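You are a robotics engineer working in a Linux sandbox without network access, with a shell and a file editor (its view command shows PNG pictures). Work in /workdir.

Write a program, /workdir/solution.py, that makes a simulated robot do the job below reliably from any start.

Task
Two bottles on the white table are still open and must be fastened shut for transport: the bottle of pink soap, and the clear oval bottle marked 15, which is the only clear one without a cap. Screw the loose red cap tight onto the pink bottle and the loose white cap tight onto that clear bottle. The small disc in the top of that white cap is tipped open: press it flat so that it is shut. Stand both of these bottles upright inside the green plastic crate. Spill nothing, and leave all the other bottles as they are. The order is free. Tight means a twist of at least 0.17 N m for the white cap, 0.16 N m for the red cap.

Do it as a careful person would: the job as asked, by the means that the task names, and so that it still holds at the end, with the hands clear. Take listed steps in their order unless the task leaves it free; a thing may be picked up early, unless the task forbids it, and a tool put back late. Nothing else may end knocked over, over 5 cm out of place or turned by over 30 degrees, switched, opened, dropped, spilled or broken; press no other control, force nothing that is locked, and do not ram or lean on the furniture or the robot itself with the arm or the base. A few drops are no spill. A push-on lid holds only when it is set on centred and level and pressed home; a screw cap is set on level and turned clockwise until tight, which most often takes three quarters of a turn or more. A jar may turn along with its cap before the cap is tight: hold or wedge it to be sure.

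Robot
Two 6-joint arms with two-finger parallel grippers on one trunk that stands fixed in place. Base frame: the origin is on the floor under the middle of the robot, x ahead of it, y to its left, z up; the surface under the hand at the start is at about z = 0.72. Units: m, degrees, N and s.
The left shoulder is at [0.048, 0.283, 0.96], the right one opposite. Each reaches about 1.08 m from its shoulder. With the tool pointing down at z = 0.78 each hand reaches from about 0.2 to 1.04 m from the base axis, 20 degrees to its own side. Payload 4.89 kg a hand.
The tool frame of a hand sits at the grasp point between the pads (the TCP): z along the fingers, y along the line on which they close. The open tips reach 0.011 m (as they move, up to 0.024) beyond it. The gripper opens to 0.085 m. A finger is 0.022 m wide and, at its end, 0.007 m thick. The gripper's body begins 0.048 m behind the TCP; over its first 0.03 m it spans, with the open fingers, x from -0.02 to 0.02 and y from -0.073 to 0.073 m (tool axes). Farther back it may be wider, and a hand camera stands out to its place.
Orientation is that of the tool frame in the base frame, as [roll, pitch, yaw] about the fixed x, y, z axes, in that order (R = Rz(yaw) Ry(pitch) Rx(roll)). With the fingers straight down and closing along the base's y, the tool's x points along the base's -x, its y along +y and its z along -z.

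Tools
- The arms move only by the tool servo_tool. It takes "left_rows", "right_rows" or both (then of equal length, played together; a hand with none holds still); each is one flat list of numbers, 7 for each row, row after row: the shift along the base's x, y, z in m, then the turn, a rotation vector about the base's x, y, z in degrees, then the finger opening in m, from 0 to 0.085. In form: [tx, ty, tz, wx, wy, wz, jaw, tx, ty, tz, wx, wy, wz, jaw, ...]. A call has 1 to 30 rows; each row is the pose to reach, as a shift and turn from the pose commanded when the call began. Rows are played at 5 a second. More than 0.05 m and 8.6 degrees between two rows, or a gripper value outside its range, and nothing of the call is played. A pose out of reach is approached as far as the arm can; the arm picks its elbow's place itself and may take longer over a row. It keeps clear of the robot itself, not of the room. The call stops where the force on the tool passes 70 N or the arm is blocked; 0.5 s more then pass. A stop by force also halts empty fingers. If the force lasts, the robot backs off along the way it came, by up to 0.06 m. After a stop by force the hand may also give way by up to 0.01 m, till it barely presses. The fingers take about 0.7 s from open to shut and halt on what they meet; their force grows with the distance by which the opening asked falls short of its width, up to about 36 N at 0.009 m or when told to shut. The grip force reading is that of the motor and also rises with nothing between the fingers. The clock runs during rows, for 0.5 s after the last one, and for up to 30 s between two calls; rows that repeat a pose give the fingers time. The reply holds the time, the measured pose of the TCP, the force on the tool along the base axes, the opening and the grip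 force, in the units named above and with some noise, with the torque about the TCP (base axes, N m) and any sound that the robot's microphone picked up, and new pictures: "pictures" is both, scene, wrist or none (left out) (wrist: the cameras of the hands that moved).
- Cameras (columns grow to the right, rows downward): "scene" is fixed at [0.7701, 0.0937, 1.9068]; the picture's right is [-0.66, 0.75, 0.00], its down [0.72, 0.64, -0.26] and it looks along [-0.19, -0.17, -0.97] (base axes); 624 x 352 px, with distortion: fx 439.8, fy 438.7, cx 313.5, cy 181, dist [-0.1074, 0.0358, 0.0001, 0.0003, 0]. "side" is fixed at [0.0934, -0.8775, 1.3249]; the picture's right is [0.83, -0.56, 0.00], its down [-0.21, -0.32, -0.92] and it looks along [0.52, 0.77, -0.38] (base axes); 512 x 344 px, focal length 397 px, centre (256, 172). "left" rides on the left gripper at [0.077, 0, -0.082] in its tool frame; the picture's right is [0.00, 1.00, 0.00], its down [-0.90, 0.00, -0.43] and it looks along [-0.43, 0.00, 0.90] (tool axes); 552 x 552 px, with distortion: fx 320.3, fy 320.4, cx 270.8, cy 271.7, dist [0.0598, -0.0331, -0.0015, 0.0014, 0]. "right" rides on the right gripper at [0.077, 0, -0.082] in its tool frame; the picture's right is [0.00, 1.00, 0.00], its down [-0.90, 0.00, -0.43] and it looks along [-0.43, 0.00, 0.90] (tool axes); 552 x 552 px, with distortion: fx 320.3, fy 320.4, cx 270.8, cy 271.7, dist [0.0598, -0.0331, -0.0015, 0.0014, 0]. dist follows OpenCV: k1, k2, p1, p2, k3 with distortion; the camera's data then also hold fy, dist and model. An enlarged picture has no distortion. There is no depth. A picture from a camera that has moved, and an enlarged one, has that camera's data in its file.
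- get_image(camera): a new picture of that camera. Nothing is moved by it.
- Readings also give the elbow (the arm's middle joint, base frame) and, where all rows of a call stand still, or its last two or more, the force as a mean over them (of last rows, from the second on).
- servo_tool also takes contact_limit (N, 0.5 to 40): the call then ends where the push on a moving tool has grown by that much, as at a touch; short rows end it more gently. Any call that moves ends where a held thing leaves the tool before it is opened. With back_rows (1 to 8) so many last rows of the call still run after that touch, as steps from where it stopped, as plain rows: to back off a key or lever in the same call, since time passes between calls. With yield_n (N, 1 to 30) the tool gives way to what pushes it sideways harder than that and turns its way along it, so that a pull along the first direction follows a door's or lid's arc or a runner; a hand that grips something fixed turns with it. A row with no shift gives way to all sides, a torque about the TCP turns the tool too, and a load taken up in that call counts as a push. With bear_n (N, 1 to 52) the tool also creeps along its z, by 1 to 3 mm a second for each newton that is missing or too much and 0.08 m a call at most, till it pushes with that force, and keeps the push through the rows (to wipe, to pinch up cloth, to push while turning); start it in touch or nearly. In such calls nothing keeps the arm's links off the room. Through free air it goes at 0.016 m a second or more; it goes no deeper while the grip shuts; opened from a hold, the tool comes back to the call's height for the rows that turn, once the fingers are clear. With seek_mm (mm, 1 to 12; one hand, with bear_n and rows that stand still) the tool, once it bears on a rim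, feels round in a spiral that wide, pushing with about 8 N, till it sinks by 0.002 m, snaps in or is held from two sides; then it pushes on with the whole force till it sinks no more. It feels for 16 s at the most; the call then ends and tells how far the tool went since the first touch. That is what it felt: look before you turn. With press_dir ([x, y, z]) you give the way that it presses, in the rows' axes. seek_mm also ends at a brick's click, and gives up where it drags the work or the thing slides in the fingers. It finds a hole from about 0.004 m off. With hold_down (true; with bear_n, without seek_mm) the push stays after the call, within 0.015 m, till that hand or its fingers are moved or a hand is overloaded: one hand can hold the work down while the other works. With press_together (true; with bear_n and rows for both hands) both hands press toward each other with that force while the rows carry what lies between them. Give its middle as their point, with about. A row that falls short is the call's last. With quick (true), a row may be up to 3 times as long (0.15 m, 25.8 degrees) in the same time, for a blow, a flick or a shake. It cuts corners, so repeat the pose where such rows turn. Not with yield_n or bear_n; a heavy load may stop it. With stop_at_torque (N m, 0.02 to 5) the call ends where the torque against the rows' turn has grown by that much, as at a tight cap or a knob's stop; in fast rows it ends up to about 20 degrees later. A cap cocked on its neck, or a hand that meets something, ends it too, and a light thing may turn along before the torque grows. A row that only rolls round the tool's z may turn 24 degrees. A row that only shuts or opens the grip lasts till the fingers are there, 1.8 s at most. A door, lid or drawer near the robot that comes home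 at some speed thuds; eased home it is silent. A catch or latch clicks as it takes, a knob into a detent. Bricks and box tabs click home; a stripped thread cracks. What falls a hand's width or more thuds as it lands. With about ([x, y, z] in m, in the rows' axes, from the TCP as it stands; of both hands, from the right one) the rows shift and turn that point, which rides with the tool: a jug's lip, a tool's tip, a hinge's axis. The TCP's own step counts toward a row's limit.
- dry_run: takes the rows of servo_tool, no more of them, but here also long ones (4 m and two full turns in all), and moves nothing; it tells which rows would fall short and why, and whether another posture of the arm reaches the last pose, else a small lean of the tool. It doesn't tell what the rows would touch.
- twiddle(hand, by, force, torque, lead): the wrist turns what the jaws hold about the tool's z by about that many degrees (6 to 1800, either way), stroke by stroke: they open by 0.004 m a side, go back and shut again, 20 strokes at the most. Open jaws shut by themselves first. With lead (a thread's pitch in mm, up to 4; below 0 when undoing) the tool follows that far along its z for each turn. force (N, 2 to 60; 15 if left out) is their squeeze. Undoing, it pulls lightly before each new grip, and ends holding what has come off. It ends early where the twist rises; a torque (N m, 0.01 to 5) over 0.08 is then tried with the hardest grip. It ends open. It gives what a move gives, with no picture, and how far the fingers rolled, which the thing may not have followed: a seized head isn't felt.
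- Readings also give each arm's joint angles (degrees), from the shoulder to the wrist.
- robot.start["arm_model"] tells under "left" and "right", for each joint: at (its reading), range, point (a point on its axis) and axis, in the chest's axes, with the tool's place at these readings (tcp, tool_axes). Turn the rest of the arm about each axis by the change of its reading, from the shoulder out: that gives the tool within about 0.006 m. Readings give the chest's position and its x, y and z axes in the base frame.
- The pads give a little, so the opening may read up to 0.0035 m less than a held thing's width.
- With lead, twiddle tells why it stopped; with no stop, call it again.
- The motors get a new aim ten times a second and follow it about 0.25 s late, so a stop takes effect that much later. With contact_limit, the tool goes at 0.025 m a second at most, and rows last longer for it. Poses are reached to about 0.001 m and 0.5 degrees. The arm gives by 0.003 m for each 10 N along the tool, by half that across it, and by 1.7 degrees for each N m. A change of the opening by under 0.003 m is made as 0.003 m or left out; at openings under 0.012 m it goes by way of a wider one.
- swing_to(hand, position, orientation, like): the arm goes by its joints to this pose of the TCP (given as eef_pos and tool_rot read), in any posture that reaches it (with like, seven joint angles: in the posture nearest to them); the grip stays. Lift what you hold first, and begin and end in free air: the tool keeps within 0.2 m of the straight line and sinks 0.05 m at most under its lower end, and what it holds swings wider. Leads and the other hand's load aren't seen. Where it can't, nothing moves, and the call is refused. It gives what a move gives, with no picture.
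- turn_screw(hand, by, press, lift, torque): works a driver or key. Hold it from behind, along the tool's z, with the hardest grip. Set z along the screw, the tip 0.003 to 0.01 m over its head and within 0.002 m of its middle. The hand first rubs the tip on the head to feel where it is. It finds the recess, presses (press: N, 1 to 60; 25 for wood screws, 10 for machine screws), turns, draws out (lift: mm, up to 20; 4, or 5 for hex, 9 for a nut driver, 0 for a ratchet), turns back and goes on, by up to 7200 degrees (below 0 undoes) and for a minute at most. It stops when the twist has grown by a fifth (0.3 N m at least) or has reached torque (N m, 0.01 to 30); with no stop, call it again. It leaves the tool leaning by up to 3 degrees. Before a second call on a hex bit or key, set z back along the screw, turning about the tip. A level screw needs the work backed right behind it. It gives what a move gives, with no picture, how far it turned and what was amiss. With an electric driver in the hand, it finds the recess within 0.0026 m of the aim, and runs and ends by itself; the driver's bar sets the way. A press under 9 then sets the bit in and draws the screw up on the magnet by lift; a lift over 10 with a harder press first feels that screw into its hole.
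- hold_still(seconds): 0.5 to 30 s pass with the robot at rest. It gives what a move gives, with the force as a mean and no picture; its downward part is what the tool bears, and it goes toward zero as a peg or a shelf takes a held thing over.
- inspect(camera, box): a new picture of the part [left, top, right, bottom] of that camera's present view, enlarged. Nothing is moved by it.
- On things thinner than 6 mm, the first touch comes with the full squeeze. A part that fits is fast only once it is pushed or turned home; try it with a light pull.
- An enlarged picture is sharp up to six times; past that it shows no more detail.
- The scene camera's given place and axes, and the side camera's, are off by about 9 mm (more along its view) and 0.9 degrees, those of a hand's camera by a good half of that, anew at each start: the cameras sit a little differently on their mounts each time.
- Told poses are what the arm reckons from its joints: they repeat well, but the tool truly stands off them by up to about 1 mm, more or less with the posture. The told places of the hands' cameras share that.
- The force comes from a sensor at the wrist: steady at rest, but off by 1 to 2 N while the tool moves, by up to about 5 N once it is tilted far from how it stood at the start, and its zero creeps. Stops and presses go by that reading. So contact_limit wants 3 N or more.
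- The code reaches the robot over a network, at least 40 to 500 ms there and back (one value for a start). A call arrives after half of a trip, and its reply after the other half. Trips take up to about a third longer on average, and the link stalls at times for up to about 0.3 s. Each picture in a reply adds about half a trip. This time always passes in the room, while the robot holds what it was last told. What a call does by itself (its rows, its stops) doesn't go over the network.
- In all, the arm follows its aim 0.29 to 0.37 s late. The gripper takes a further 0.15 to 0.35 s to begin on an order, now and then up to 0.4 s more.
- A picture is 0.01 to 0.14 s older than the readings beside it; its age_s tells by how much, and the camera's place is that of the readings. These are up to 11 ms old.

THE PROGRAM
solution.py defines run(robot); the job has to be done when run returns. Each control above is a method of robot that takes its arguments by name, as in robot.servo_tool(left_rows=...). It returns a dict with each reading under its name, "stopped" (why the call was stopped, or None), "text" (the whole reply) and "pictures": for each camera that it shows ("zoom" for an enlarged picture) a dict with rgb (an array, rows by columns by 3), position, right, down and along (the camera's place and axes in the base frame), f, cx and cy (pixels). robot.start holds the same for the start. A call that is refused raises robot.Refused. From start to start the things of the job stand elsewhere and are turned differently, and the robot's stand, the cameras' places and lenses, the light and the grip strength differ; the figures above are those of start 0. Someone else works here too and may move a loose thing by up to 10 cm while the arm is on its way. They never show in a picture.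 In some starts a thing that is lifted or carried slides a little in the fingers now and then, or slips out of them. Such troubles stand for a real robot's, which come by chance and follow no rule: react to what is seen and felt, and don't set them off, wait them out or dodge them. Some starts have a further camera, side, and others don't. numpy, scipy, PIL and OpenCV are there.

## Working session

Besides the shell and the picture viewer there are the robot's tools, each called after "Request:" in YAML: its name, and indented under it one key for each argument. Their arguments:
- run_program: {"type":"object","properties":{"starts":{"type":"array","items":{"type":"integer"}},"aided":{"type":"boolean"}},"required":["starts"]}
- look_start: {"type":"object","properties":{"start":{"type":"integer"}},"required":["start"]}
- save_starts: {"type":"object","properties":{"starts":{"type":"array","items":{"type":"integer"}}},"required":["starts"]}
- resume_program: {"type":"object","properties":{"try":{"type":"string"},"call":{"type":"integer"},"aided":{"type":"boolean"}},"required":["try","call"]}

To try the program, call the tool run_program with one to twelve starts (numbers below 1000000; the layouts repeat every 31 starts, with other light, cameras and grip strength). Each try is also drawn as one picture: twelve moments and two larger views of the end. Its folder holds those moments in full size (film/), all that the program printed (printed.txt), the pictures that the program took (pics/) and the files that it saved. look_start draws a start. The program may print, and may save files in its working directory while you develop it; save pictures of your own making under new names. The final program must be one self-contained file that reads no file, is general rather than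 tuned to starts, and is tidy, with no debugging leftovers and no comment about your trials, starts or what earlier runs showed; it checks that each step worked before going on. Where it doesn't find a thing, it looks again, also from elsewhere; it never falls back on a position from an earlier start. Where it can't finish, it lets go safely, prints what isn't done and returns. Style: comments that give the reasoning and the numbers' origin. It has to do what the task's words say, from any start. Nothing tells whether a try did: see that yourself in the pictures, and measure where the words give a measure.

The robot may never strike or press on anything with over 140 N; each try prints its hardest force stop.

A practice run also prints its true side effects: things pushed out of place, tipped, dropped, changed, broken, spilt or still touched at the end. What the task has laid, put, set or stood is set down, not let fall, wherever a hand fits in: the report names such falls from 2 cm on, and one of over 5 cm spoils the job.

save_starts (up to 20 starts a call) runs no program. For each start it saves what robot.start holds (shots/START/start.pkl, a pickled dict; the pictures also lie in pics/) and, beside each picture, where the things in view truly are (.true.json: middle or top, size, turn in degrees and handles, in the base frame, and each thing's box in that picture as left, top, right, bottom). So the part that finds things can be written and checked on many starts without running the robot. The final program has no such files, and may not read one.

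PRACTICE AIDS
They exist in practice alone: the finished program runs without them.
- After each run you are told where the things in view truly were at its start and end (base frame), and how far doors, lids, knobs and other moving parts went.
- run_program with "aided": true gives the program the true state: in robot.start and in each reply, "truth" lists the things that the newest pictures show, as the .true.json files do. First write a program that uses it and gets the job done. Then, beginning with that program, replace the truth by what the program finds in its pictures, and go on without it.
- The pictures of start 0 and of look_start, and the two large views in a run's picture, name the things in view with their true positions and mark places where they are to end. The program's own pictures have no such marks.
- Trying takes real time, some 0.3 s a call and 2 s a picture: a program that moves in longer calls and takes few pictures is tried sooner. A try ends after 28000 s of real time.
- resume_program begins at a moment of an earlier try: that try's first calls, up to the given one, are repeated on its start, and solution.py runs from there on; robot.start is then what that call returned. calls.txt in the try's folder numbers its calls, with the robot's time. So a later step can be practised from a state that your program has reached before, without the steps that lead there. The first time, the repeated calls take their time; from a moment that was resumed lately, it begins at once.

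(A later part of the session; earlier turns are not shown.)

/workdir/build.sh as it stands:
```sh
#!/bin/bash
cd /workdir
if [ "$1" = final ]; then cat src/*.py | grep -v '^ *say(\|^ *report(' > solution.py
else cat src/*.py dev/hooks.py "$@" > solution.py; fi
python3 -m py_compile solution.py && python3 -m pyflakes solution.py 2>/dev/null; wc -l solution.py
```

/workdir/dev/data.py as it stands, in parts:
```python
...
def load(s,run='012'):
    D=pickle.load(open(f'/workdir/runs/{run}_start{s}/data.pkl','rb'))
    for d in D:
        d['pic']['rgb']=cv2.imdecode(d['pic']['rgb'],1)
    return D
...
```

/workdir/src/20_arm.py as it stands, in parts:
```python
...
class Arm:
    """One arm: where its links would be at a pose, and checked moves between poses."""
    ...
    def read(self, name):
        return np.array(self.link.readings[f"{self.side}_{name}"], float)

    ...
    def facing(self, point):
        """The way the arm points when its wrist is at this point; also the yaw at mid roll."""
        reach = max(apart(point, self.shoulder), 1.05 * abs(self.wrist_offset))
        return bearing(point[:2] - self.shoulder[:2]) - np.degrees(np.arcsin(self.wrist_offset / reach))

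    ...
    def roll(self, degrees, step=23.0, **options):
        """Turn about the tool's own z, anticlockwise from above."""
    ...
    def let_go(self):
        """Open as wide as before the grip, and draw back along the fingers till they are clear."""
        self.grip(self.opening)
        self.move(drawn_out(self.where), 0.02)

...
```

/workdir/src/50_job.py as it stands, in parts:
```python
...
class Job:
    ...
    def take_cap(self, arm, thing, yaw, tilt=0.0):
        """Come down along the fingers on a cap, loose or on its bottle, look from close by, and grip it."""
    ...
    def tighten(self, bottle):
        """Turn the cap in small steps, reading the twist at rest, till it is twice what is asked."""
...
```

Request:
run_program:
  starts: [13,15,18,19,20,21,22,24]
  aided: true

```text
start 13: the program ran to its end; ended at 748 s after 436 calls; force stops 0; side effects: none; picture: runs/025_start13/film.png
truly, at the start (base frame, m): pink soap bottle middle [0.387, 0.018, 0.792], turned 69.0 degrees; oil bottle middle [0.39, 0.32, 0.797], turned -124.0 degrees; first oil bottle press disc middle [0.45, 0.22, 0.745], turned to 22.0 degrees (shut 0.0, open 22.0); plastic crate middle [0.571, -0.341, 0.805], turned -20.0 degrees
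truly, at the end (base frame, m): pink soap bottle middle [0.634, -0.363, 0.804], turned -98.0 degrees; oil bottle middle [0.506, -0.32, 0.809], turned 94.0 degrees; first oil bottle press disc middle [0.506, -0.32, 0.894], turned to 0.0 degrees (shut 0.0, open 22.0); plastic crate middle [0.571, -0.341, 0.805], turned -20.0 degrees; white cap middle [0.506, -0.32, 0.88], turned 57.0 degrees
truly, parts that move: first oil bottle press disc turns from 0 (shut) to 22 (open) degrees: 22 at the start, -0 to 22 on the way, 0 at the end
SHIFT 156.9 take_cap oval bottle [0.047 0.062 0.   ]
Starting over from a fresh look: the oval bottle is not where it was.
   t 160.7 pic 34 ['work', 'run_down', 'take_cap', 'glance']
SHIFT 307.3 hold oval bottle [ 0.018 -0.02   0.   ]
Starting over from a fresh look: the oval bottle is not where it was.
   t 310.6 pic 56 ['work', 'fasten', 'hold', 'glance']
SHIFT 361.8 hold oval bottle [-0.017  0.024  0.   ]
SHIFT 482.0 take_cap oval bottle [ 0.018 -0.012  0.   ]
Starting over from a fresh look: the oval bottle is not where it was.
   t 483.1 pic 84 ['work', 'put_in_crate', 'lift_bottle', 'take_cap', 'glance']
Both bottles are shut and stand in the crate.
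t 747.4 cpu 69 pics 117

start 15: the program ran to its end; ended at 736 s after 485 calls; force stops 0; side effects: none; picture: runs/025_start15/film.png
truly, at the start (base frame, m): pink soap bottle middle [0.623, 0.132, 0.792], turned 169.0 degrees; oil bottle middle [0.688, 0.423, 0.797], turned 91.0 degrees; first oil bottle press disc middle [0.5, 0.22, 0.745], turned to 22.0 degrees (shut 0.0, open 22.0); plastic crate middle [0.537, -0.221, 0.805], turned 98.0 degrees; red cap middle [0.51, 0.08, 0.73], turned -90.0 degrees
truly, at the end (base frame, m): pink soap bottle middle [0.523, -0.151, 0.804], turned 2.0 degrees; oil bottle middle [0.543, -0.289, 0.809], turned -90.0 degrees; first oil bottle press disc middle [0.543, -0.289, 0.894], turned to 1.4 degrees (shut 0.0, open 22.0); plastic crate middle [0.537, -0.221, 0.805], turned 98.0 degrees
truly, parts that move: first oil bottle press disc turns from 0 (shut) to 22 (open) degrees: 22 at the start, 0.1 to 22 on the way, 1.4 at the end; second oil bottle press disc turns from 0 (shut) to 22 (open) degrees: 0 at the start, 0 to 0 on the way, 0 at the end; third oil bottle press disc turns from 0 (shut) to 22 (open) degrees: 0 at the start, 0 to 0 on the way, 0 at the end; near sanitiser bottle press disc turns from 0 (shut) to 22 (open) degrees: 14 at the start, 14 to 14 on the way, 14 at the end; fourth oil bottle press disc turns from 0 (shut) to 22 (open) degrees: 0 at the start, 0 to 0 on the way, 0 at the end; far sanitiser bottle press disc turns from 0 (shut) to 22 (open) degrees: 0 at the start, 0 to 0 on the way, 0 at the end
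SHIFT 47.8 take_cap red cap [-0.065 -0.029  0.   ]
Starting over from a fresh look: the red cap is not where it was.
   t 51.4 pic 20 ['work', 'put_cap_on', 'take_cap', 'glance']
SHIFT 143.0 take_cap pink bottle [ 0.075 -0.065  0.   ]
Starting over from a fresh look: the pink bottle is not where it was.
   t 146.6 pic 47 ['work', 'run_down', 'take_cap', 'glance']
SHIFT 254.8 put_cap_on oval bottle [ 0.011 -0.044  0.   ]
Starting over from a fresh look: the oval bottle is not where it was.
   t 257.3 pic 73 ['work', 'put_cap_on', 'glance']
SHIFT 394.6 lift_bottle oval bottle [-0.033  0.065  0.   ]
Starting over from a fresh look: the oval bottle is not where it was.
   t 405.0 pic 101 ['work', 'fasten', 'hold', 'bring_to_station', 'lift_bottle', 'take_cap', 'glance']
Both bottles are shut and stand in the crate.
t 735.6 cpu 71 pics 145

start 18: the program ran to its end; ended at 823 s after 515 calls; force stops 0; side effects: none; picture: runs/025_start18/film.png
truly, at the start (base frame, m): pink soap bottle middle [0.636, 0.174, 0.792], turned -4.0 degrees; oil bottle middle [0.674, 0.345, 0.797], turned -38.0 degrees; first oil bottle press disc middle [0.5, 0.27, 0.745], turned to 22.0 degrees (shut 0.0, open 22.0); plastic crate middle [0.649, -0.267, 0.805], turned 62.0 degrees; white cap middle [0.5, 0.27, 0.731], turned -90.0 degrees; red cap middle [0.51, 0.13, 0.73], turned -90.0 degrees
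truly, at the end (base frame, m): pink soap bottle middle [0.68, -0.21, 0.804], turned -171.0 degrees; oil bottle middle [0.615, -0.331, 0.809], turned 93.0 degrees; first oil bottle press disc middle [0.615, -0.331, 0.894], turned to 0.0 degrees (shut 0.0, open 22.0); plastic crate middle [0.649, -0.267, 0.805], turned 62.0 degrees
truly, parts that move: first oil bottle press disc turns from 0 (shut) to 22 (open) degrees: 22 at the start, 0 to 22 on the way, 0 at the end; second oil bottle press disc turns from 0 (shut) to 22 (open) degrees: 0 at the start, 0 to 0 on the way, 0 at the end; third oil bottle press disc turns from 0 (shut) to 22 (open) degrees: 0 at the start, 0 to 0 on the way, 0 at the end; near sanitiser bottle press disc turns from 0 (shut) to 22 (open) degrees: 14 at the start, 14 to 14 on the way, 14 at the end; fourth oil bottle press disc turns from 0 (shut) to 22 (open) degrees: 0 at the start, 0 to 0 on the way, 0 at the end; far sanitiser bottle press disc turns from 0 (shut) to 22 (open) degrees: 0 at the start, 0 to 0 on the way, 0 at the end
SHIFT 140.7 take_cap oval bottle [-0.008 -0.064  0.   ]
Starting over from a fresh look: the oval bottle is not where it was.
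   t 144.2 pic 33 ['work', 'run_down', 'take_cap', 'glance']
SHIFT 424.6 lift_bottle pink bottle [ 0.03  -0.012  0.   ]
Starting over from a fresh look: the pink bottle is not where it was.
   t 435.5 pic 68 ['work', 'fasten', 'hold', 'bring_to_station', 'lift_bottle', 'take_cap', 'glance']
SHIFT 584.2 lift_bottle pink bottle [-0.047  0.058  0.   ]
Starting over from a fresh look: the pink bottle is not where it was.
   t 595.4 pic 93 ['work', 'put_in_crate', 'lift_bottle', 'take_cap', 'glance']
SHIFT 669.9 lift_bottle pink bottle [-0.045 -0.073  0.   ]
Starting over from a fresh look: the pink bottle is not where it was.
   t 680.8 pic 113 ['work', 'put_in_crate', 'lift_bottle', 'take_cap', 'glance']
Both bottles are shut and stand in the crate.
t 823.3 cpu 90 pics 140

start 19: the program ran to its end; ended at 691 s after 431 calls; force stops 0; side effects: none; picture: runs/025_start19/film.png
truly, at the start (base frame, m): pink soap bottle middle [0.452, 0.11, 0.792], turned -75.0 degrees; oil bottle middle [0.663, 0.373, 0.797], turned 116.0 degrees; first oil bottle press disc middle [0.45, 0.17, 0.745], turned to 22.0 degrees (shut 0.0, open 22.0); plastic crate middle [0.567, -0.216, 0.805], turned 4.0 degrees; red cap middle [0.46, 0.03, 0.73], turned -90.0 degrees
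truly, at the end (base frame, m): pink soap bottle middle [0.496, -0.222, 0.804], turned 118.0 degrees; oil bottle middle [0.635, -0.209, 0.809], turned -94.0 degrees; first oil bottle press disc middle [0.635, -0.209, 0.894], turned to 0.0 degrees (shut 0.0, open 22.0); plastic crate middle [0.567, -0.216, 0.805], turned 4.0 degrees
truly, parts that move: first oil bottle press disc turns from 0 (shut) to 22 (open) degrees: 22 at the start, 0 to 22 on the way, 0 at the end; near sanitiser bottle press disc turns from 0 (shut) to 22 (open) degrees: 14 at the start, 14 to 14 on the way, 14 at the end; fourth oil bottle press disc turns from 0 (shut) to 22 (open) degrees: 0 at the start, 0 to 0 on the way, 0 at the end; second oil bottle press disc turns from 0 (shut) to 22 (open) degrees: 0 at the start, 0 to 0 on the way, 0 at the end; third oil bottle press disc turns from 0 (shut) to 22 (open) degrees: 0 at the start, 0 to 0 on the way, 0 at the end; eighth oil bottle press disc turns from 0 (shut) to 22 (open) degrees: 0 at the start, 0 to 0 on the way, 0 at the end; far sanitiser bottle press disc turns from 0 (shut) to 22 (open) degrees: 0 at the start, 0 to 0 on the way, 0 at the end
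SHIFT 244.5 take_cap white cap [-0.056  0.002  0.   ]
Starting over from a fresh look: the white cap is not where it was.
   t 247.5 pic 41 ['work', 'put_cap_on', 'take_cap', 'glance']
SHIFT 399.6 lift_bottle oval bottle [-0.025 -0.085  0.   ]
SHIFT 409.6 take_cap oval bottle [-0.028  0.021  0.   ]
Starting over from a fresh look: the oval bottle is not where it was.
   t 410.5 pic 71 ['work', 'fasten', 'hold', 'bring_to_station', 'lift_bottle', 'take_cap', 'glance']
Both bottles are shut and stand in the crate.
t 690.7 cpu 77 pics 106

start 20: the program ran to its end; ended at 636 s after 391 calls; force stops 0; side effects: none; picture: runs/025_start20/film.png
truly, at the start (base frame, m): pink soap bottle middle [0.564, 0.121, 0.792], turned -13.0 degrees; oil bottle middle [0.661, 0.379, 0.797], turned -72.0 degrees; first oil bottle press disc middle [0.45, 0.17, 0.745], turned to 22.0 degrees (shut 0.0, open 22.0); plastic crate middle [0.531, -0.386, 0.805], turned -164.0 degrees; red cap middle [0.46, 0.03, 0.73], turned -90.0 degrees; white cap middle [0.45, 0.17, 0.731], turned -90.0 degrees
truly, at the end (base frame, m): pink soap bottle middle [0.593, -0.367, 0.804], turned -21.0 degrees; oil bottle middle [0.46, -0.406, 0.809], turned 89.0 degrees; first oil bottle press disc middle [0.46, -0.406, 0.894], turned to 0.0 degrees (shut 0.0, open 22.0); plastic crate middle [0.531, -0.386, 0.805], turned -164.0 degrees; white cap middle [0.46, -0.406, 0.88], turned 10.0 degrees; red cap middle [0.593, -0.367, 0.87], turned -169.0 degrees
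truly, parts that move: first oil bottle press disc turns from 0 (shut) to 22 (open) degrees: 22 at the start, -0 to 22 on the way, 0 at the end; second oil bottle press disc turns from 0 (shut) to 22 (open) degrees: 0 at the start, 0 to 0 on the way, 0 at the end; near sanitiser bottle press disc turns from 0 (shut) to 22 (open) degrees: 14 at the start, 14 to 14 on the way, 14 at the end; third oil bottle press disc turns from 0 (shut) to 22 (open) degrees: 0 at the start, 0 to 0 on the way, 0 at the end; fourth oil bottle press disc turns from 0 (shut) to 22 (open) degrees: 0 at the start, 0 to 0 on the way, 0 at the end
SHIFT 98.0 take_cap pink bottle [ 0.068 -0.051  0.   ]
Starting over from a fresh look: the pink bottle is not where it was.
   t 103.3 pic 26 ['work', 'run_down', 'take_cap', 'glance']
SHIFT 273.5 hold oval bottle [-0.055 -0.083  0.   ]
Starting over from a fresh look: the oval bottle is not where it was.
   t 278.9 pic 57 ['work', 'fasten', 'hold', 'glance']
Both bottles are shut and stand in the crate.
t 635.5 cpu 62 pics 100

start 21: the program ran to its end; ended at 856 s after 540 calls; force stops 0; side effects: none; picture: runs/025_start21/film.png
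truly, at the start (base frame, m): pink soap bottle middle [0.632, 0.039, 0.792], turned 123.0 degrees; oil bottle middle [0.43, 0.312, 0.797], turned 46.0 degrees; first oil bottle press disc middle [0.5, 0.22, 0.745], turned to 22.0 degrees (shut 0.0, open 22.0); plastic crate middle [0.61, -0.265, 0.805], turned 107.0 degrees
truly, at the end (base frame, m): pink soap bottle middle [0.629, -0.336, 0.804], turned 113.0 degrees; oil bottle middle [0.585, -0.202, 0.809], turned -85.0 degrees; first oil bottle press disc middle [0.585, -0.202, 0.894], turned to 0.0 degrees (shut 0.0, open 22.0); plastic crate middle [0.61, -0.265, 0.805], turned 107.0 degrees
truly, parts that move: first oil bottle press disc turns from 0 (shut) to 22 (open) degrees: 22 at the start, 0 to 22 on the way, 0 at the end; third oil bottle press disc turns from 0 (shut) to 22 (open) degrees: 0 at the start, 0 to 0 on the way, 0 at the end; second oil bottle press disc turns from 0 (shut) to 22 (open) degrees: 0 at the start, 0 to 0 on the way, 0 at the end; far sanitiser bottle press disc turns from 0 (shut) to 22 (open) degrees: 0 at the start, 0 to 0 on the way, 0 at the end
SHIFT 64.4 put_cap_on pink bottle [0.007 0.037 0.   ]
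Starting over from a fresh look: the pink bottle is not where it was.
   t 66.1 pic 22 ['work', 'put_cap_on', 'glance']
SHIFT 198.8 take_cap pink bottle [-0.055  0.072  0.   ]
Starting over from a fresh look: the pink bottle is not where it was.
   t 204.1 pic 51 ['work', 'run_down', 'take_cap', 'glance']
SHIFT 271.0 take_cap white cap [0.013 0.023 0.   ]
Starting over from a fresh look: the white cap is not where it was.
   t 277.8 pic 72 ['work', 'put_cap_on', 'take_cap', 'glance']
SHIFT 353.7 put_cap_on oval bottle [0.04 0.06 0.  ]
Starting over from a fresh look: the oval bottle is not where it was.
   t 355.7 pic 95 ['work', 'put_cap_on', 'glance']
Both bottles are shut and stand in the crate.
t 856.4 cpu 71 pics 153

start 22: the program ran to its end; ended at 776 s after 522 calls; force stops 0; side effects: none; picture: runs/025_start22/film.png
truly, at the start (base frame, m): pink soap bottle middle [0.562, 0.063, 0.792], turned 118.0 degrees; oil bottle middle [0.384, 0.303, 0.797], turned -15.0 degrees; first oil bottle press disc middle [0.45, 0.22, 0.745], turned to 22.0 degrees (shut 0.0, open 22.0); plastic crate middle [0.54, -0.282, 0.805], turned -77.0 degrees
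truly, at the end (base frame, m): pink soap bottle middle [0.525, -0.215, 0.804], turned 105.0 degrees; oil bottle middle [0.555, -0.352, 0.809], turned 95.0 degrees; first oil bottle press disc middle [0.555, -0.352, 0.894], turned to 0.0 degrees (shut 0.0, open 22.0); plastic crate middle [0.54, -0.282, 0.805], turned -77.0 degrees; white cap middle [0.555, -0.352, 0.88], turned -55.0 degrees
truly, parts that move: first oil bottle press disc turns from 0 (shut) to 22 (open) degrees: 22 at the start, -0 to 22 on the way, 0 at the end; third oil bottle press disc turns from 0 (shut) to 22 (open) degrees: 0 at the start, 0 to 0 on the way, 0 at the end; second oil bottle press disc turns from 0 (shut) to 22 (open) degrees: 0 at the start, 0 to 0 on the way, 0 at the end; far sanitiser bottle press disc turns from 0 (shut) to 22 (open) degrees: 0 at the start, 0 to 0 on the way, 0 at the end; near sanitiser bottle press disc turns from 0 (shut) to 22 (open) degrees: 14 at the start, 14 to 14 on the way, 14 at the end
SHIFT 48.4 take_cap red cap [-0.015  0.051  0.   ]
Starting over from a fresh look: the red cap is not where it was.
   t 55.6 pic 21 ['work', 'put_cap_on', 'take_cap', 'glance']
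SHIFT 156.1 take_cap pink bottle [0.05 0.06 0.  ]
Starting over from a fresh look: the pink bottle is not where it was.
   t 161.1 pic 50 ['work', 'run_down', 'take_cap', 'glance']
SHIFT 289.5 take_cap oval bottle [0.052 0.082 0.   ]
Starting over from a fresh look: the oval bottle is not where it was.
   t 290.8 pic 79 ['work', 'fasten', 'hold', 'bring_to_station', 'lift_bottle', 'take_cap', 'glance']
SHIFT 536.5 take_cap pink bottle [-0.021  0.037  0.   ]
Starting over from a fresh look: the pink bottle is not where it was.
   t 537.6 pic 110 ['work', 'fasten', 'hold', 'bring_to_station', 'lift_bottle', 'take_cap', 'glance']
Both bottles are shut and stand in the crate.
t 776.1 cpu 83 pics 142

start 24: the program ran to its end; ended at 993 s after 487 calls; force stops 0; side effects: none; picture: runs/025_start24/film.png
truly, at the start (base frame, m): pink soap bottle middle [0.588, 0.076, 0.792], turned -126.0 degrees; oil bottle middle [0.711, 0.164, 0.797], turned 101.0 degrees; first oil bottle press disc middle [0.5, 0.22, 0.745], turned to 22.0 degrees (shut 0.0, open 22.0); plastic crate middle [0.681, -0.334, 0.805], turned 102.0 degrees
truly, at the end (base frame, m): pink soap bottle middle [0.699, -0.401, 0.804], turned 67.0 degrees; oil bottle middle [0.669, -0.266, 0.809], turned -94.0 degrees; first oil bottle press disc middle [0.669, -0.266, 0.894], turned to 0.0 degrees (shut 0.0, open 22.0); plastic crate middle [0.681, -0.334, 0.805], turned 102.0 degrees
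truly, parts that move: first oil bottle press disc turns from 0 (shut) to 22 (open) degrees: 22 at the start, -0 to 22 on the way, 0 at the end; second oil bottle press disc turns from 0 (shut) to 22 (open) degrees: 0 at the start, 0 to 0 on the way, 0 at the end; third oil bottle press disc turns from 0 (shut) to 22 (open) degrees: 0 at the start, 0 to 0 on the way, 0 at the end; near sanitiser bottle press disc turns from 0 (shut) to 22 (open) degrees: 14 at the start, 14 to 14 on the way, 14 at the end; fourth oil bottle press disc turns from 0 (shut) to 22 (open) degrees: 0 at the start, 0 to 0 on the way, 0 at the end
SHIFT 243.7 take_cap oval bottle [0.007 0.05  0.   ]
Starting over from a fresh look: the oval bottle is not where it was.
   t 245.3 pic 37 ['work', 'fasten', 'hold', 'bring_to_station', 'lift_bottle', 'take_cap', 'glance']
SHIFT 305.7 lift_bottle oval bottle [-0.065  0.065  0.   ]
Starting over from a fresh look: the oval bottle is not where it was.
   t 323.5 pic 53 ['work', 'fasten', 'hold', 'bring_to_station', 'lift_bottle', 'take_cap', 'glance']
SHIFT 439.7 hold oval bottle [-0.006  0.08   0.   ]
Starting over from a fresh look: the oval bottle is not where it was.
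   t 443.4 pic 71 ['work', 'fasten', 'hold', 'glance']
SHIFT 712.8 take_cap pink bottle [0.059 0.041 0.   ]
Starting over from a fresh look: the pink bottle is not where it was.
   t 714.5 pic 101 ['work', 'fasten', 'hold', 'bring_to_station', 'lift_bottle', 'take_cap', 'glance']
Both bottles are shut and stand in the crate.
t 992.5 cpu 98 pics 133
```

```bash
cd /workdir/dev; python3 - <<'E'
import pickle,glob,numpy as np,os
for n in ['025_start15','023_start100','023_start110','018_start114','018_start116','018_start120','018_start121','018_start122']:
    D=pickle.load(open(f'/workdir/runs/{n}/data.pkl','rb')); last=None; out=[]
    for i,d in enumerate(D):
        t=d['truth'].get('first oil bottle press disc')
        if t:
            a={k:v for k,v in t.items() if k not in('name','centre','size','foot_top_z','yaw')}
            if a!=last: out.append((i,round(d['t']),d['tag'],a))
            last=a
    print(n,out)
E
grep -n "press\|disc\|weight\|touch" ../runs/025_start15/log.txt
```

```text
025_start15 [(0, 6, 'overview', {'handles': [[0.501, 0.227, 0.745]], 'moves': 'turns', 'axis': [-0.98, 0.17, 0.0], 'pivot': [0.5, 0.22, 0.744], 'now': 22.0, 'shut_open': [0.0, 22.0]}), (70, 257, 'glance', {'handles': [[0.698, 0.386, 0.953]], 'moves': 'turns', 'axis': [-0.98, -0.2, 0.0], 'pivot': [0.699, 0.379, 0.953], 'now': 22.0, 'shut_open': [0.0, 22.0]}), (71, 257, 'glance', {'handles': [[0.697, 0.386, 0.953]], 'moves': 'turns', 'axis': [-0.98, -0.2, 0.0], 'pivot': [0.699, 0.379, 0.953], 'now': 22.0, 'shut_open': [0.0, 22.0]}), (73, 279, 'overview', {'handles': [[0.502, 0.228, 0.745]], 'moves': 'turns', 'axis': [-0.99, 0.17, 0.0], 'pivot': [0.501, 0.221, 0.744], 'now': 22.0, 'shut_open': [0.0, 22.0]}), (92, 345, 'glance', {'handles': [[0.686, 0.431, 0.954]], 'moves': 'turns',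 'axis': [-0.97, -0.22, 0.01], 'pivot': [0.688, 0.424, 0.954], 'now': 22.0, 'shut_open': [0.0, 22.0]}), (93, 346, 'follow_slide', {'handles': [[0.687, 0.431, 0.925]], 'moves': 'turns', 'axis': [-0.97, -0.22, 0.0], 'pivot': [0.688, 0.423, 0.925], 'now': 22.0, 'shut_open': [0.0, 22.0]}), (94, 358, 'glance', {'handles': [[0.686, 0.425, 0.885]], 'moves': 'turns', 'axis': [-0.97, -0.24, -0.01], 'pivot': [0.688, 0.418, 0.885], 'now': 22.0, 'shut_open': [0.0, 22.0]}), (95, 374, 'refind_turned', {'handles': [[0.682, 0.424, 0.883]], 'moves': 'turns', 'axis': [-0.28, -0.96, 0.0], 'pivot': [0.689, 0.421, 0.882], 'now': 22.0, 'shut_open': [0.0, 22.0]}), (97, 395, 'refind_turned', {'handles': [[0.684, 0.416, 0.881]], 'moves': 'turns', 'axis': [0.68, -0.73, 0.0], 'pivot': [0.69, 0.422, 0.881], 'now': 22.0, 'shut_open': [0.0, 22.0]}), (115, 486, 'look_round', {'handles': [[0.514, 0.236, 0.881]], 'moves': 'turns', 'axis': [0.46, -0.89, 0.0], 'pivot': [0.521, 0.24, 0.881], 'now': 22.0, 'shut_open': [0.0, 22.0]}), (122, 563, 'circle', {'handles': [[0.514, 0.238, 0.884]], 'moves': 'turns', 'axis': [0.25, -0.97, 0.0], 'pivot': [0.521, 0.24, 0.881], 'now': 1.4, 'shut_open': [0.0, 22.0]}), (128, 622, 'glance', {'handles': [[0.536, -0.291, 0.896]], 'moves': 'turns', 'axis': [0.25, -0.97, 0.0], 'pivot': [0.543, -0.289, 0.893], 'now': 1.4, 'shut_open': [0.0, 22.0]})]
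023_start100 [(0, 7, 'overview', {'handles': [[0.501, 0.227, 0.745]], 'moves': 'turns', 'axis': [-0.98, 0.17, 0.0], 'pivot': [0.5, 0.22, 0.744], 'now': 22.0, 'shut_open': [0.0, 22.0]}), (29, 143, 'glance', {'handles': [[0.577, 0.343, 0.953]], 'moves': 'turns', 'axis': [-1.0, -0.07, 0.01], 'pivot': [0.578, 0.335, 0.953], 'now': 22.0, 'shut_open': [0.0, 22.0]}), (30, 145, 'follow_slide', {'handles': [[0.576, 0.344, 0.924]], 'moves': 'turns', 'axis': [-1.0, -0.07, 0.0], 'pivot': [0.576, 0.336, 0.924], 'now': 22.0, 'shut_open': [0.0, 22.0]}), (31, 158, 'glance', {'handles': [[0.58, 0.342, 0.885]], 'moves': 'turns', 'axis': [-0.99, -0.11, 0.0], 'pivot': [0.581, 0.334, 0.885], 'now': 22.0, 'shut_open': [0.0, 22.0]}), (32, 175, 'refind_turned', {'handles': [[0.576, 0.336, 0.883]], 'moves': 'turns', 'axis': [-0.41, -0.91, 0.0], 'pivot': [0.583, 0.333, 0.882], 'now': 22.0, 'shut_open': [0.0, 22.0]}), (34, 197, 'refind_turned', {'handles': [[0.577, 0.329, 0.881]], 'moves': 'turns', 'axis': [0.59, -0.81, 0.0], 'pivot': [0.583, 0.334, 0.881], 'now': 22.0, 'shut_open': [0.0, 22.0]}), (36, 225, 'look_round', {'handles': [[0.52, 0.231, 0.881]], 'moves': 'turns', 'axis': [1.0, -0.1, 0.0], 'pivot': [0.52, 0.238, 0.881], 'now': 22.0, 'shut_open': [0.0, 22.0]}), (39, 247, 'circle', {'handles': [[0.522, 0.23, 0.881]], 'moves': 'turns', 'axis': [1.0, -0.1, -0.02], 'pivot': [0.523, 0.238, 0.881], 'now': 22.0, 'shut_open': [0.0, 22.0]}), (43, 308, 'circle', {'handles': [[0.52, 0.232, 0.884]], 'moves': 'turns', 'axis': [0.94, -0.35, -0.01], 'pivot': [0.523, 0.238, 0.881], 'now': 0.3, 'shut_open': [0.0, 22.0]}), (46, 328, 'check_crate', {'handles': [[0.518, 0.231, 0.884]], 'moves': 'turns', 'axis': [0.94, -0.35, 0.0], 'pivot': [0.521, 0.238, 0.881], 'now': 0.3, 'shut_open': [0.0, 22.0]}), (49, 365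, 'glance', {'handles': [[0.605, -0.221, 0.896]], 'moves': 'turns', 'axis': [0.94, -0.35, 0.0], 'pivot': [0.608, -0.214, 0.893], 'now': 0.3, 'shut_open': [0.0, 22.0]})]
023_start110 [(0, 7, 'overview', {'handles': [[0.501, 0.227, 0.745]], 'moves': 'turns', 'axis': [-0.98, 0.17, 0.0], 'pivot': [0.5, 0.22, 0.744], 'now': 22.0, 'shut_open': [0.0, 22.0]}), (28, 131, 'glance', {'handles': [[0.458, 0.162, 0.958]], 'moves': 'turns', 'axis': [-0.94, 0.34, 0.02], 'pivot': [0.456, 0.154, 0.958], 'now': 22.0, 'shut_open': [0.0, 22.0]}), (29, 133, 'follow_slide', {'handles': [[0.459, 0.162, 0.929]], 'moves': 'turns', 'axis': [-0.94, 0.34, 0.01], 'pivot': [0.456, 0.154, 0.928], 'now': 22.0, 'shut_open': [0.0, 22.0]}), (30, 145, 'glance', {'handles': [[0.454, 0.16, 0.885]], 'moves': 'turns', 'axis': [-0.94, 0.34, 0.0], 'pivot': [0.452, 0.153, 0.885], 'now': 22.0, 'shut_open': [0.0, 22.0]}), (31, 162, 'refind_turned', {'handles': [[0.449, 0.156, 0.883]], 'moves': 'turns', 'axis': [-0.77, -0.64, 0.0], 'pivot': [0.454, 0.15, 0.882], 'now': 22.0, 'shut_open': [0.0, 22.0]}), (33, 180, 'refind_turned', {'handles': [[0.445, 0.148, 0.881]], 'moves': 'turns', 'axis': [0.17, -0.99, 0.0], 'pivot': [0.453, 0.15, 0.881], 'now': 22.0, 'shut_open': [0.0, 22.0]}), (35, 204, 'look_round', {'handles': [[0.452, 0.137, 0.881]], 'moves': 'turns', 'axis': [0.27, -0.96, 0.0], 'pivot': [0.459, 0.139, 0.881], 'now': 22.0, 'shut_open': [0.0, 22.0]}), (38, 225, 'circle', {'handles': [[0.453, 0.136, 0.881]], 'moves': 'turns', 'axis': [0.28, -0.96, 0.0], 'pivot': [0.461, 0.139, 0.881], 'now': 22.0, 'shut_open': [0.0, 22.0]}), (42, 284, 'circle', {'handles': [[0.453, 0.138, 0.884]], 'moves': 'turns', 'axis': [0.06, -1.0, 0.0], 'pivot': [0.46, 0.139, 0.881], 'now': 0.5, 'shut_open': [0.0, 22.0]}), (48, 336, 'glance',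 {'handles': [[0.582, -0.256, 0.896]], 'moves': 'turns', 'axis': [0.07, -1.0, 0.0], 'pivot': [0.589, -0.255, 0.893], 'now': 0.5, 'shut_open': [0.0, 22.0]})]
018_start114 [(0, 6, 'overview', {'handles': [[0.501, 0.227, 0.745]], 'moves': 'turns', 'axis': [-0.98, 0.17, 0.0], 'pivot': [0.5, 0.22, 0.744], 'now': 22.0, 'shut_open': [0.0, 22.0]}), (28, 129, 'glance', {'handles': [[0.43, 0.32, 0.953]], 'moves': 'turns', 'axis': [-1.0, -0.05, 0.0], 'pivot': [0.43, 0.313, 0.953], 'now': 22.0, 'shut_open': [0.0, 22.0]}), (29, 130, 'follow_slide', {'handles': [[0.431, 0.32, 0.924]], 'moves': 'turns', 'axis': [-1.0, -0.05, 0.0], 'pivot': [0.431, 0.313, 0.924], 'now': 22.0, 'shut_open': [0.0, 22.0]}), (30, 149, 'glance', {'handles': [[0.429, 0.318, 0.885]], 'moves': 'turns', 'axis': [-1.0, -0.05, 0.0], 'pivot': [0.429, 0.31, 0.885], 'now': 22.0, 'shut_open': [0.0, 22.0]}), (31, 164, 'refind_turned', {'handles': [[0.422, 0.313, 0.882]], 'moves': 'turns', 'axis': [-0.46, -0.89, 0.0], 'pivot': [0.429, 0.31, 0.882], 'now': 22.0, 'shut_open': [0.0, 22.0]}), (33, 181, 'refind_turned', {'handles': [[0.423, 0.307, 0.881]], 'moves': 'turns', 'axis': [0.53, -0.85, 0.0], 'pivot': [0.43, 0.311, 0.881], 'now': 22.0, 'shut_open': [0.0, 22.0]}), (35, 204, 'look_round', {'handles': [[0.458, 0.272, 0.881]], 'moves': 'turns', 'axis': [0.88, -0.48, 0.0], 'pivot': [0.462, 0.278, 0.881], 'now': 22.0, 'shut_open': [0.0, 22.0]}), (38, 223, 'glance', {'handles': [[0.457, 0.272, 0.881]], 'moves': 'turns', 'axis': [0.87, -0.48, 0.0], 'pivot': [0.461, 0.278, 0.881], 'now': 22.0, 'shut_open': [0.0, 22.0]}), (42, 276, 'glance', {'handles': [[0.456, 0.273, 0.884]], 'moves': 'turns', 'axis': [0.75, -0.66, 0.0], 'pivot': [0.461, 0.278, 0.881], 'now': 0.6, 'shut_open': [0.0, 22.0]}), (45, 294, 'check_crate', {'handles':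 [[0.457, 0.273, 0.884]], 'moves': 'turns', 'axis': [0.75, -0.66, 0.0], 'pivot': [0.461, 0.278, 0.881], 'now': 0.6, 'shut_open': [0.0, 22.0]}), (48, 326, 'glance', {'handles': [[0.582, -0.203, 0.896]], 'moves': 'turns', 'axis': [0.75, -0.66, 0.0], 'pivot': [0.587, -0.198, 0.893], 'now': 0.6, 'shut_open': [0.0, 22.0]})]
018_start116 [(0, 7, 'overview', {'handles': [[0.451, 0.177, 0.745]], 'moves': 'turns', 'axis': [-0.98, 0.17, 0.0], 'pivot': [0.45, 0.17, 0.744], 'now': 22.0, 'shut_open': [0.0, 22.0]}), (40, 256, 'glance', {'handles': [[0.517, 0.183, 0.95]], 'moves': 'turns', 'axis': [-0.99, 0.12, 0.1], 'pivot': [0.516, 0.175, 0.951], 'now': 22.0, 'shut_open': [0.0, 22.0]}), (41, 258, 'follow_slide', {'handles': [[0.515, 0.182, 0.923]], 'moves': 'turns', 'axis': [-0.99, 0.12, 0.01], 'pivot': [0.514, 0.174, 0.923], 'now': 22.0, 'shut_open': [0.0, 22.0]}), (42, 269, 'glance', {'handles': [[0.514, 0.181, 0.885]], 'moves': 'turns', 'axis': [-0.99, 0.11, 0.0], 'pivot': [0.513, 0.174, 0.885], 'now': 22.0, 'shut_open': [0.0, 22.0]}), (43, 282, 'refind_turned', {'handles': [[0.508, 0.18, 0.882]], 'moves': 'turns', 'axis': [-0.59, -0.81, 0.0], 'pivot': [0.515, 0.175, 0.882], 'now': 22.0, 'shut_open': [0.0, 22.0]}), (45, 300, 'refind_turned', {'handles': [[0.507, 0.173, 0.881]], 'moves': 'turns', 'axis': [0.42, -0.91, 0.0], 'pivot': [0.514, 0.176, 0.881], 'now': 22.0, 'shut_open': [0.0, 22.0]}), (47, 324, 'look_round', {'handles': [[0.509, 0.17, 0.881]], 'moves': 'turns', 'axis': [0.69, -0.72, 0.0], 'pivot': [0.515, 0.175, 0.881], 'now': 22.0, 'shut_open': [0.0, 22.0]}), (51, 389, 'glance', {'handles': [[0.508, 0.172, 0.884]], 'moves': 'turns', 'axis': [0.47, -0.88, 0.0], 'pivot': [0.514, 0.175, 0.881], 'now': 0.8, 'shut_open': [0.0, 22.0]}), (54, 408, 'check_crate', {'handles': [[0.508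, 0.172, 0.884]], 'moves': 'turns', 'axis': [0.47, -0.88, 0.0], 'pivot': [0.515, 0.175, 0.881], 'now': 0.8, 'shut_open': [0.0, 22.0]}), (57, 445, 'glance', {'handles': [[0.637, -0.388, 0.896]], 'moves': 'turns', 'axis': [0.47, -0.88, 0.0], 'pivot': [0.643, -0.385, 0.893], 'now': 0.8, 'shut_open': [0.0, 22.0]})]
018_start120 [(0, 7, 'overview', {'handles': [[0.451, 0.177, 0.745]], 'moves': 'turns', 'axis': [-0.98, 0.17, 0.0], 'pivot': [0.45, 0.17, 0.744], 'now': 22.0, 'shut_open': [0.0, 22.0]}), (28, 133, 'glance', {'handles': [[0.449, 0.287, 0.953]], 'moves': 'turns', 'axis': [-1.0, -0.06, -0.01], 'pivot': [0.449, 0.28, 0.953], 'now': 22.0, 'shut_open': [0.0, 22.0]}), (29, 134, 'follow_slide', {'handles': [[0.448, 0.288, 0.924]], 'moves': 'turns', 'axis': [-1.0, -0.07, 0.0], 'pivot': [0.449, 0.281, 0.924], 'now': 22.0, 'shut_open': [0.0, 22.0]}), (30, 146, 'glance', {'handles': [[0.447, 0.286, 0.885]], 'moves': 'turns', 'axis': [-1.0, -0.07, 0.0], 'pivot': [0.448, 0.278, 0.885], 'now': 22.0, 'shut_open': [0.0, 22.0]}), (31, 159, 'refind_turned', {'handles': [[0.441, 0.283, 0.883]], 'moves': 'turns', 'axis': [-0.44, -0.9, 0.0], 'pivot': [0.448, 0.28, 0.882], 'now': 22.0, 'shut_open': [0.0, 22.0]}), (33, 177, 'refind_turned', {'handles': [[0.442, 0.277, 0.881]], 'moves': 'turns', 'axis': [0.56, -0.83, 0.0], 'pivot': [0.448, 0.281, 0.881], 'now': 22.0, 'shut_open': [0.0, 22.0]}), (35, 204, 'look_round', {'handles': [[0.442, 0.283, 0.881]], 'moves': 'turns', 'axis': [-0.19, -0.98, 0.0], 'pivot': [0.449, 0.282, 0.881], 'now': 22.0, 'shut_open': [0.0, 22.0]}), (38, 224, 'glance', {'handles': [[0.442, 0.283, 0.881]], 'moves': 'turns', 'axis': [-0.19, -0.98, 0.0], 'pivot': [0.45, 0.281, 0.881], 'now': 22.0, 'shut_open': [0.0, 22.0]}), (42, 281, 'glance', {'handles': [[0.443, 0.284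, 0.884]], 'moves': 'turns', 'axis': [-0.39, -0.92, 0.0], 'pivot': [0.449, 0.281, 0.881], 'now': 0.0, 'shut_open': [0.0, 22.0]}), (48, 337, 'glance', {'handles': [[0.585, -0.414, 0.896]], 'moves': 'turns', 'axis': [-0.39, -0.92, 0.0], 'pivot': [0.591, -0.417, 0.893], 'now': 0.0, 'shut_open': [0.0, 22.0]})]
018_start121 [(0, 9, 'overview', {'handles': [[0.451, 0.277, 0.745]], 'moves': 'turns', 'axis': [-0.98, 0.17, 0.0], 'pivot': [0.45, 0.27, 0.744], 'now': 22.0, 'shut_open': [0.0, 22.0]}), (34, 139, 'glance', {'handles': [[0.623, 0.29, 0.953]], 'moves': 'turns', 'axis': [-0.99, 0.13, 0.0], 'pivot': [0.622, 0.282, 0.953], 'now': 22.0, 'shut_open': [0.0, 22.0]}), (35, 140, 'follow_slide', {'handles': [[0.623, 0.291, 0.923]], 'moves': 'turns', 'axis': [-0.99, 0.14, 0.0], 'pivot': [0.622, 0.283, 0.923], 'now': 22.0, 'shut_open': [0.0, 22.0]}), (36, 151, 'glance', {'handles': [[0.623, 0.292, 0.885]], 'moves': 'turns', 'axis': [-0.99, 0.13, 0.0], 'pivot': [0.622, 0.284, 0.885], 'now': 22.0, 'shut_open': [0.0, 22.0]}), (37, 166, 'refind_turned', {'handles': [[0.617, 0.287, 0.883]], 'moves': 'turns', 'axis': [-0.61, -0.8, 0.0], 'pivot': [0.623, 0.282, 0.882], 'now': 22.0, 'shut_open': [0.0, 22.0]}), (39, 187, 'refind_turned', {'handles': [[0.617, 0.277, 0.881]], 'moves': 'turns', 'axis': [0.38, -0.92, 0.0], 'pivot': [0.624, 0.28, 0.881], 'now': 22.0, 'shut_open': [0.0, 22.0]}), (41, 210, 'look_round', {'handles': [[0.533, 0.224, 0.881]], 'moves': 'turns', 'axis': [-0.15, -0.99, 0.0], 'pivot': [0.541, 0.223, 0.881], 'now': 22.0, 'shut_open': [0.0, 22.0]}), (44, 231, 'glance', {'handles': [[0.534, 0.224, 0.881]], 'moves': 'turns', 'axis': [-0.15, -0.99, 0.0], 'pivot': [0.542, 0.222, 0.881], 'now': 22.0, 'shut_open': [0.0, 22.0]}), (48, 285, 'glance', {'handles': [[0.535, 0.225, 0.884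]], 'moves': 'turns', 'axis': [-0.41, -0.91, 0.01], 'pivot': [0.542, 0.222, 0.881], 'now': -0.0, 'shut_open': [0.0, 22.0]}), (49, 287, 'glance', {'handles': [[0.535, 0.225, 0.884]], 'moves': 'turns', 'axis': [-0.41, -0.91, 0.0], 'pivot': [0.542, 0.222, 0.881], 'now': -0.0, 'shut_open': [0.0, 22.0]}), (50, 289, 'glance', {'handles': [[0.535, 0.225, 0.884]], 'moves': 'turns', 'axis': [-0.41, -0.91, 0.01], 'pivot': [0.542, 0.222, 0.881], 'now': 0.0, 'shut_open': [0.0, 22.0]}), (51, 304, 'check_crate', {'handles': [[0.534, 0.225, 0.884]], 'moves': 'turns', 'axis': [-0.41, -0.91, 0.0], 'pivot': [0.54, 0.222, 0.881], 'now': 0.0, 'shut_open': [0.0, 22.0]}), (54, 337, 'glance', {'handles': [[0.605, -0.232, 0.896]], 'moves': 'turns', 'axis': [-0.41, -0.91, 0.0], 'pivot': [0.611, -0.235, 0.893], 'now': 0.0, 'shut_open': [0.0, 22.0]})]
018_start122 [(0, 8, 'overview', {'handles': [[0.451, 0.227, 0.745]], 'moves': 'turns', 'axis': [-0.98, 0.17, 0.0], 'pivot': [0.45, 0.22, 0.744], 'now': 22.0, 'shut_open': [0.0, 22.0]}), (19, 63, 'glance', {'handles': [[0.442, 0.142, 0.953]], 'moves': 'turns', 'axis': [-0.93, 0.37, 0.01], 'pivot': [0.439, 0.135, 0.953], 'now': 22.0, 'shut_open': [0.0, 22.0]}), (20, 65, 'follow_slide', {'handles': [[0.443, 0.141, 0.924]], 'moves': 'turns', 'axis': [-0.93, 0.37, 0.0], 'pivot': [0.44, 0.134, 0.924], 'now': 22.0, 'shut_open': [0.0, 22.0]}), (21, 78, 'glance', {'handles': [[0.442, 0.143, 0.885]], 'moves': 'turns', 'axis': [-0.93, 0.36, 0.0], 'pivot': [0.44, 0.136, 0.885], 'now': 22.0, 'shut_open': [0.0, 22.0]}), (22, 93, 'refind_turned', {'handles': [[0.437, 0.139, 0.883]], 'moves': 'turns', 'axis': [-0.78, -0.62, 0.0], 'pivot': [0.442, 0.133, 0.883], 'now': 22.0, 'shut_open': [0.0, 22.0]}), (24, 114, 'refind_turned', {'handles': [[0.435, 0.13, 0.881]], 'moves':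 'turns', 'axis': [0.15, -0.99, 0.0], 'pivot': [0.443, 0.131, 0.881], 'now': 22.0, 'shut_open': [0.0, 22.0]}), (26, 138, 'look_round', {'handles': [[0.458, 0.152, 0.881]], 'moves': 'turns', 'axis': [0.97, -0.26, 0.0], 'pivot': [0.46, 0.159, 0.881], 'now': 22.0, 'shut_open': [0.0, 22.0]}), (29, 157, 'glance', {'handles': [[0.459, 0.151, 0.881]], 'moves': 'turns', 'axis': [0.97, -0.26, -0.01], 'pivot': [0.461, 0.159, 0.881], 'now': 22.0, 'shut_open': [0.0, 22.0]}), (33, 212, 'glance', {'handles': [[0.458, 0.153, 0.884]], 'moves': 'turns', 'axis': [0.86, -0.51, -0.01], 'pivot': [0.461, 0.159, 0.881], 'now': -0.0, 'shut_open': [0.0, 22.0]}), (36, 238, 'look_round', {'handles': [[0.456, 0.153, 0.884]], 'moves': 'turns', 'axis': [0.86, -0.51, 0.0], 'pivot': [0.46, 0.159, 0.881], 'now': 0.0, 'shut_open': [0.0, 22.0]}), (48, 337, 'glance', {'handles': [[0.489, -0.264, 0.896]], 'moves': 'turns', 'axis': [0.86, -0.51, 0.0], 'pivot': [0.492, -0.258, 0.893], 'now': 0.0, 'shut_open': [0.0, 22.0]})]
175: 268.7 touch down True [0.4 0.  0. ]
269: 474.4 weight oval bottle 1.73
270: 481.6 touch down True [0.4 0.  0.1]
283: 540.2 press -0.4 -1.2 [-4.3 -5.6 42.3]
284: 553.5 press -0.3 -1.0 [-5.1 -6.  43. ]
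292: 567.9 disc [0.98 0.99 0.99]
297: 604.9 weight oval bottle 1.73
298: 619.4 touch down True [ 0.4 -0.1 -0.1]
310: 691.0 weight pink bottle 2.6
311: 703.4 touch down True [-0.1 -0.1  0. ]
332: 728.3 disc [0.99 0.98 0.97]
```

```bash
cd /workdir; grep -h twist runs/025_start1[35]/log.txt runs/023_start113/log.txt | cut -c1-170; cat > dev/undo.py <<'E'

# after fastening, with the left hand still holding: how much twist does it take to move the cap either way?
_let_go = Arm.let_go
def _undo(self):
    import sys
    f = sys._getframe(1)
    if f.f_code.co_name == 'fasten':
        job, bottle = f.f_locals['self'], f.f_locals['bottle']; arm = job.right
        job.take_cap(arm, bottle, arm.facing(bottle.foot) - 30.0)
        slack = arm.read('torque')[2]; T = []
        for k in range(16):
            arm.roll(2.0, 2.0); T.append(round(float(arm.read('torque')[2] - slack), 2))
        print(bottle.name, 'undo', T); arm.let_go()
        job.tighten(bottle)
    return _let_go(self)
Arm.let_go = _undo
E
./build.sh dev/undo.py
```

```text
 404.9 twist [0.28 0.32 0.33] after -13.7 [ 0.9 -0.5  0. ] 40.5
 656.7 twist [0.27 0.29 0.3 ] after -13.4 [3.9 0.8 1.4] 40.7
 526.8 twist [0.27 0.3  0.31] after -13.7 [0.7 0.5 0.5] 41.2
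 655.2 twist [0.24 0.28 0.29] after -13.4 [ 1.8 -0.3  0.2] 41.2
 264.5 twist [0.28 0.29 0.34] after -13.5 [-1.6  0.3  0.9] 39.8
 401.7 twist [0.2  0.23 0.27 0.25] after -16.1 [-0.3 -0.7  0.8] 40.3
1455 solution.py
```

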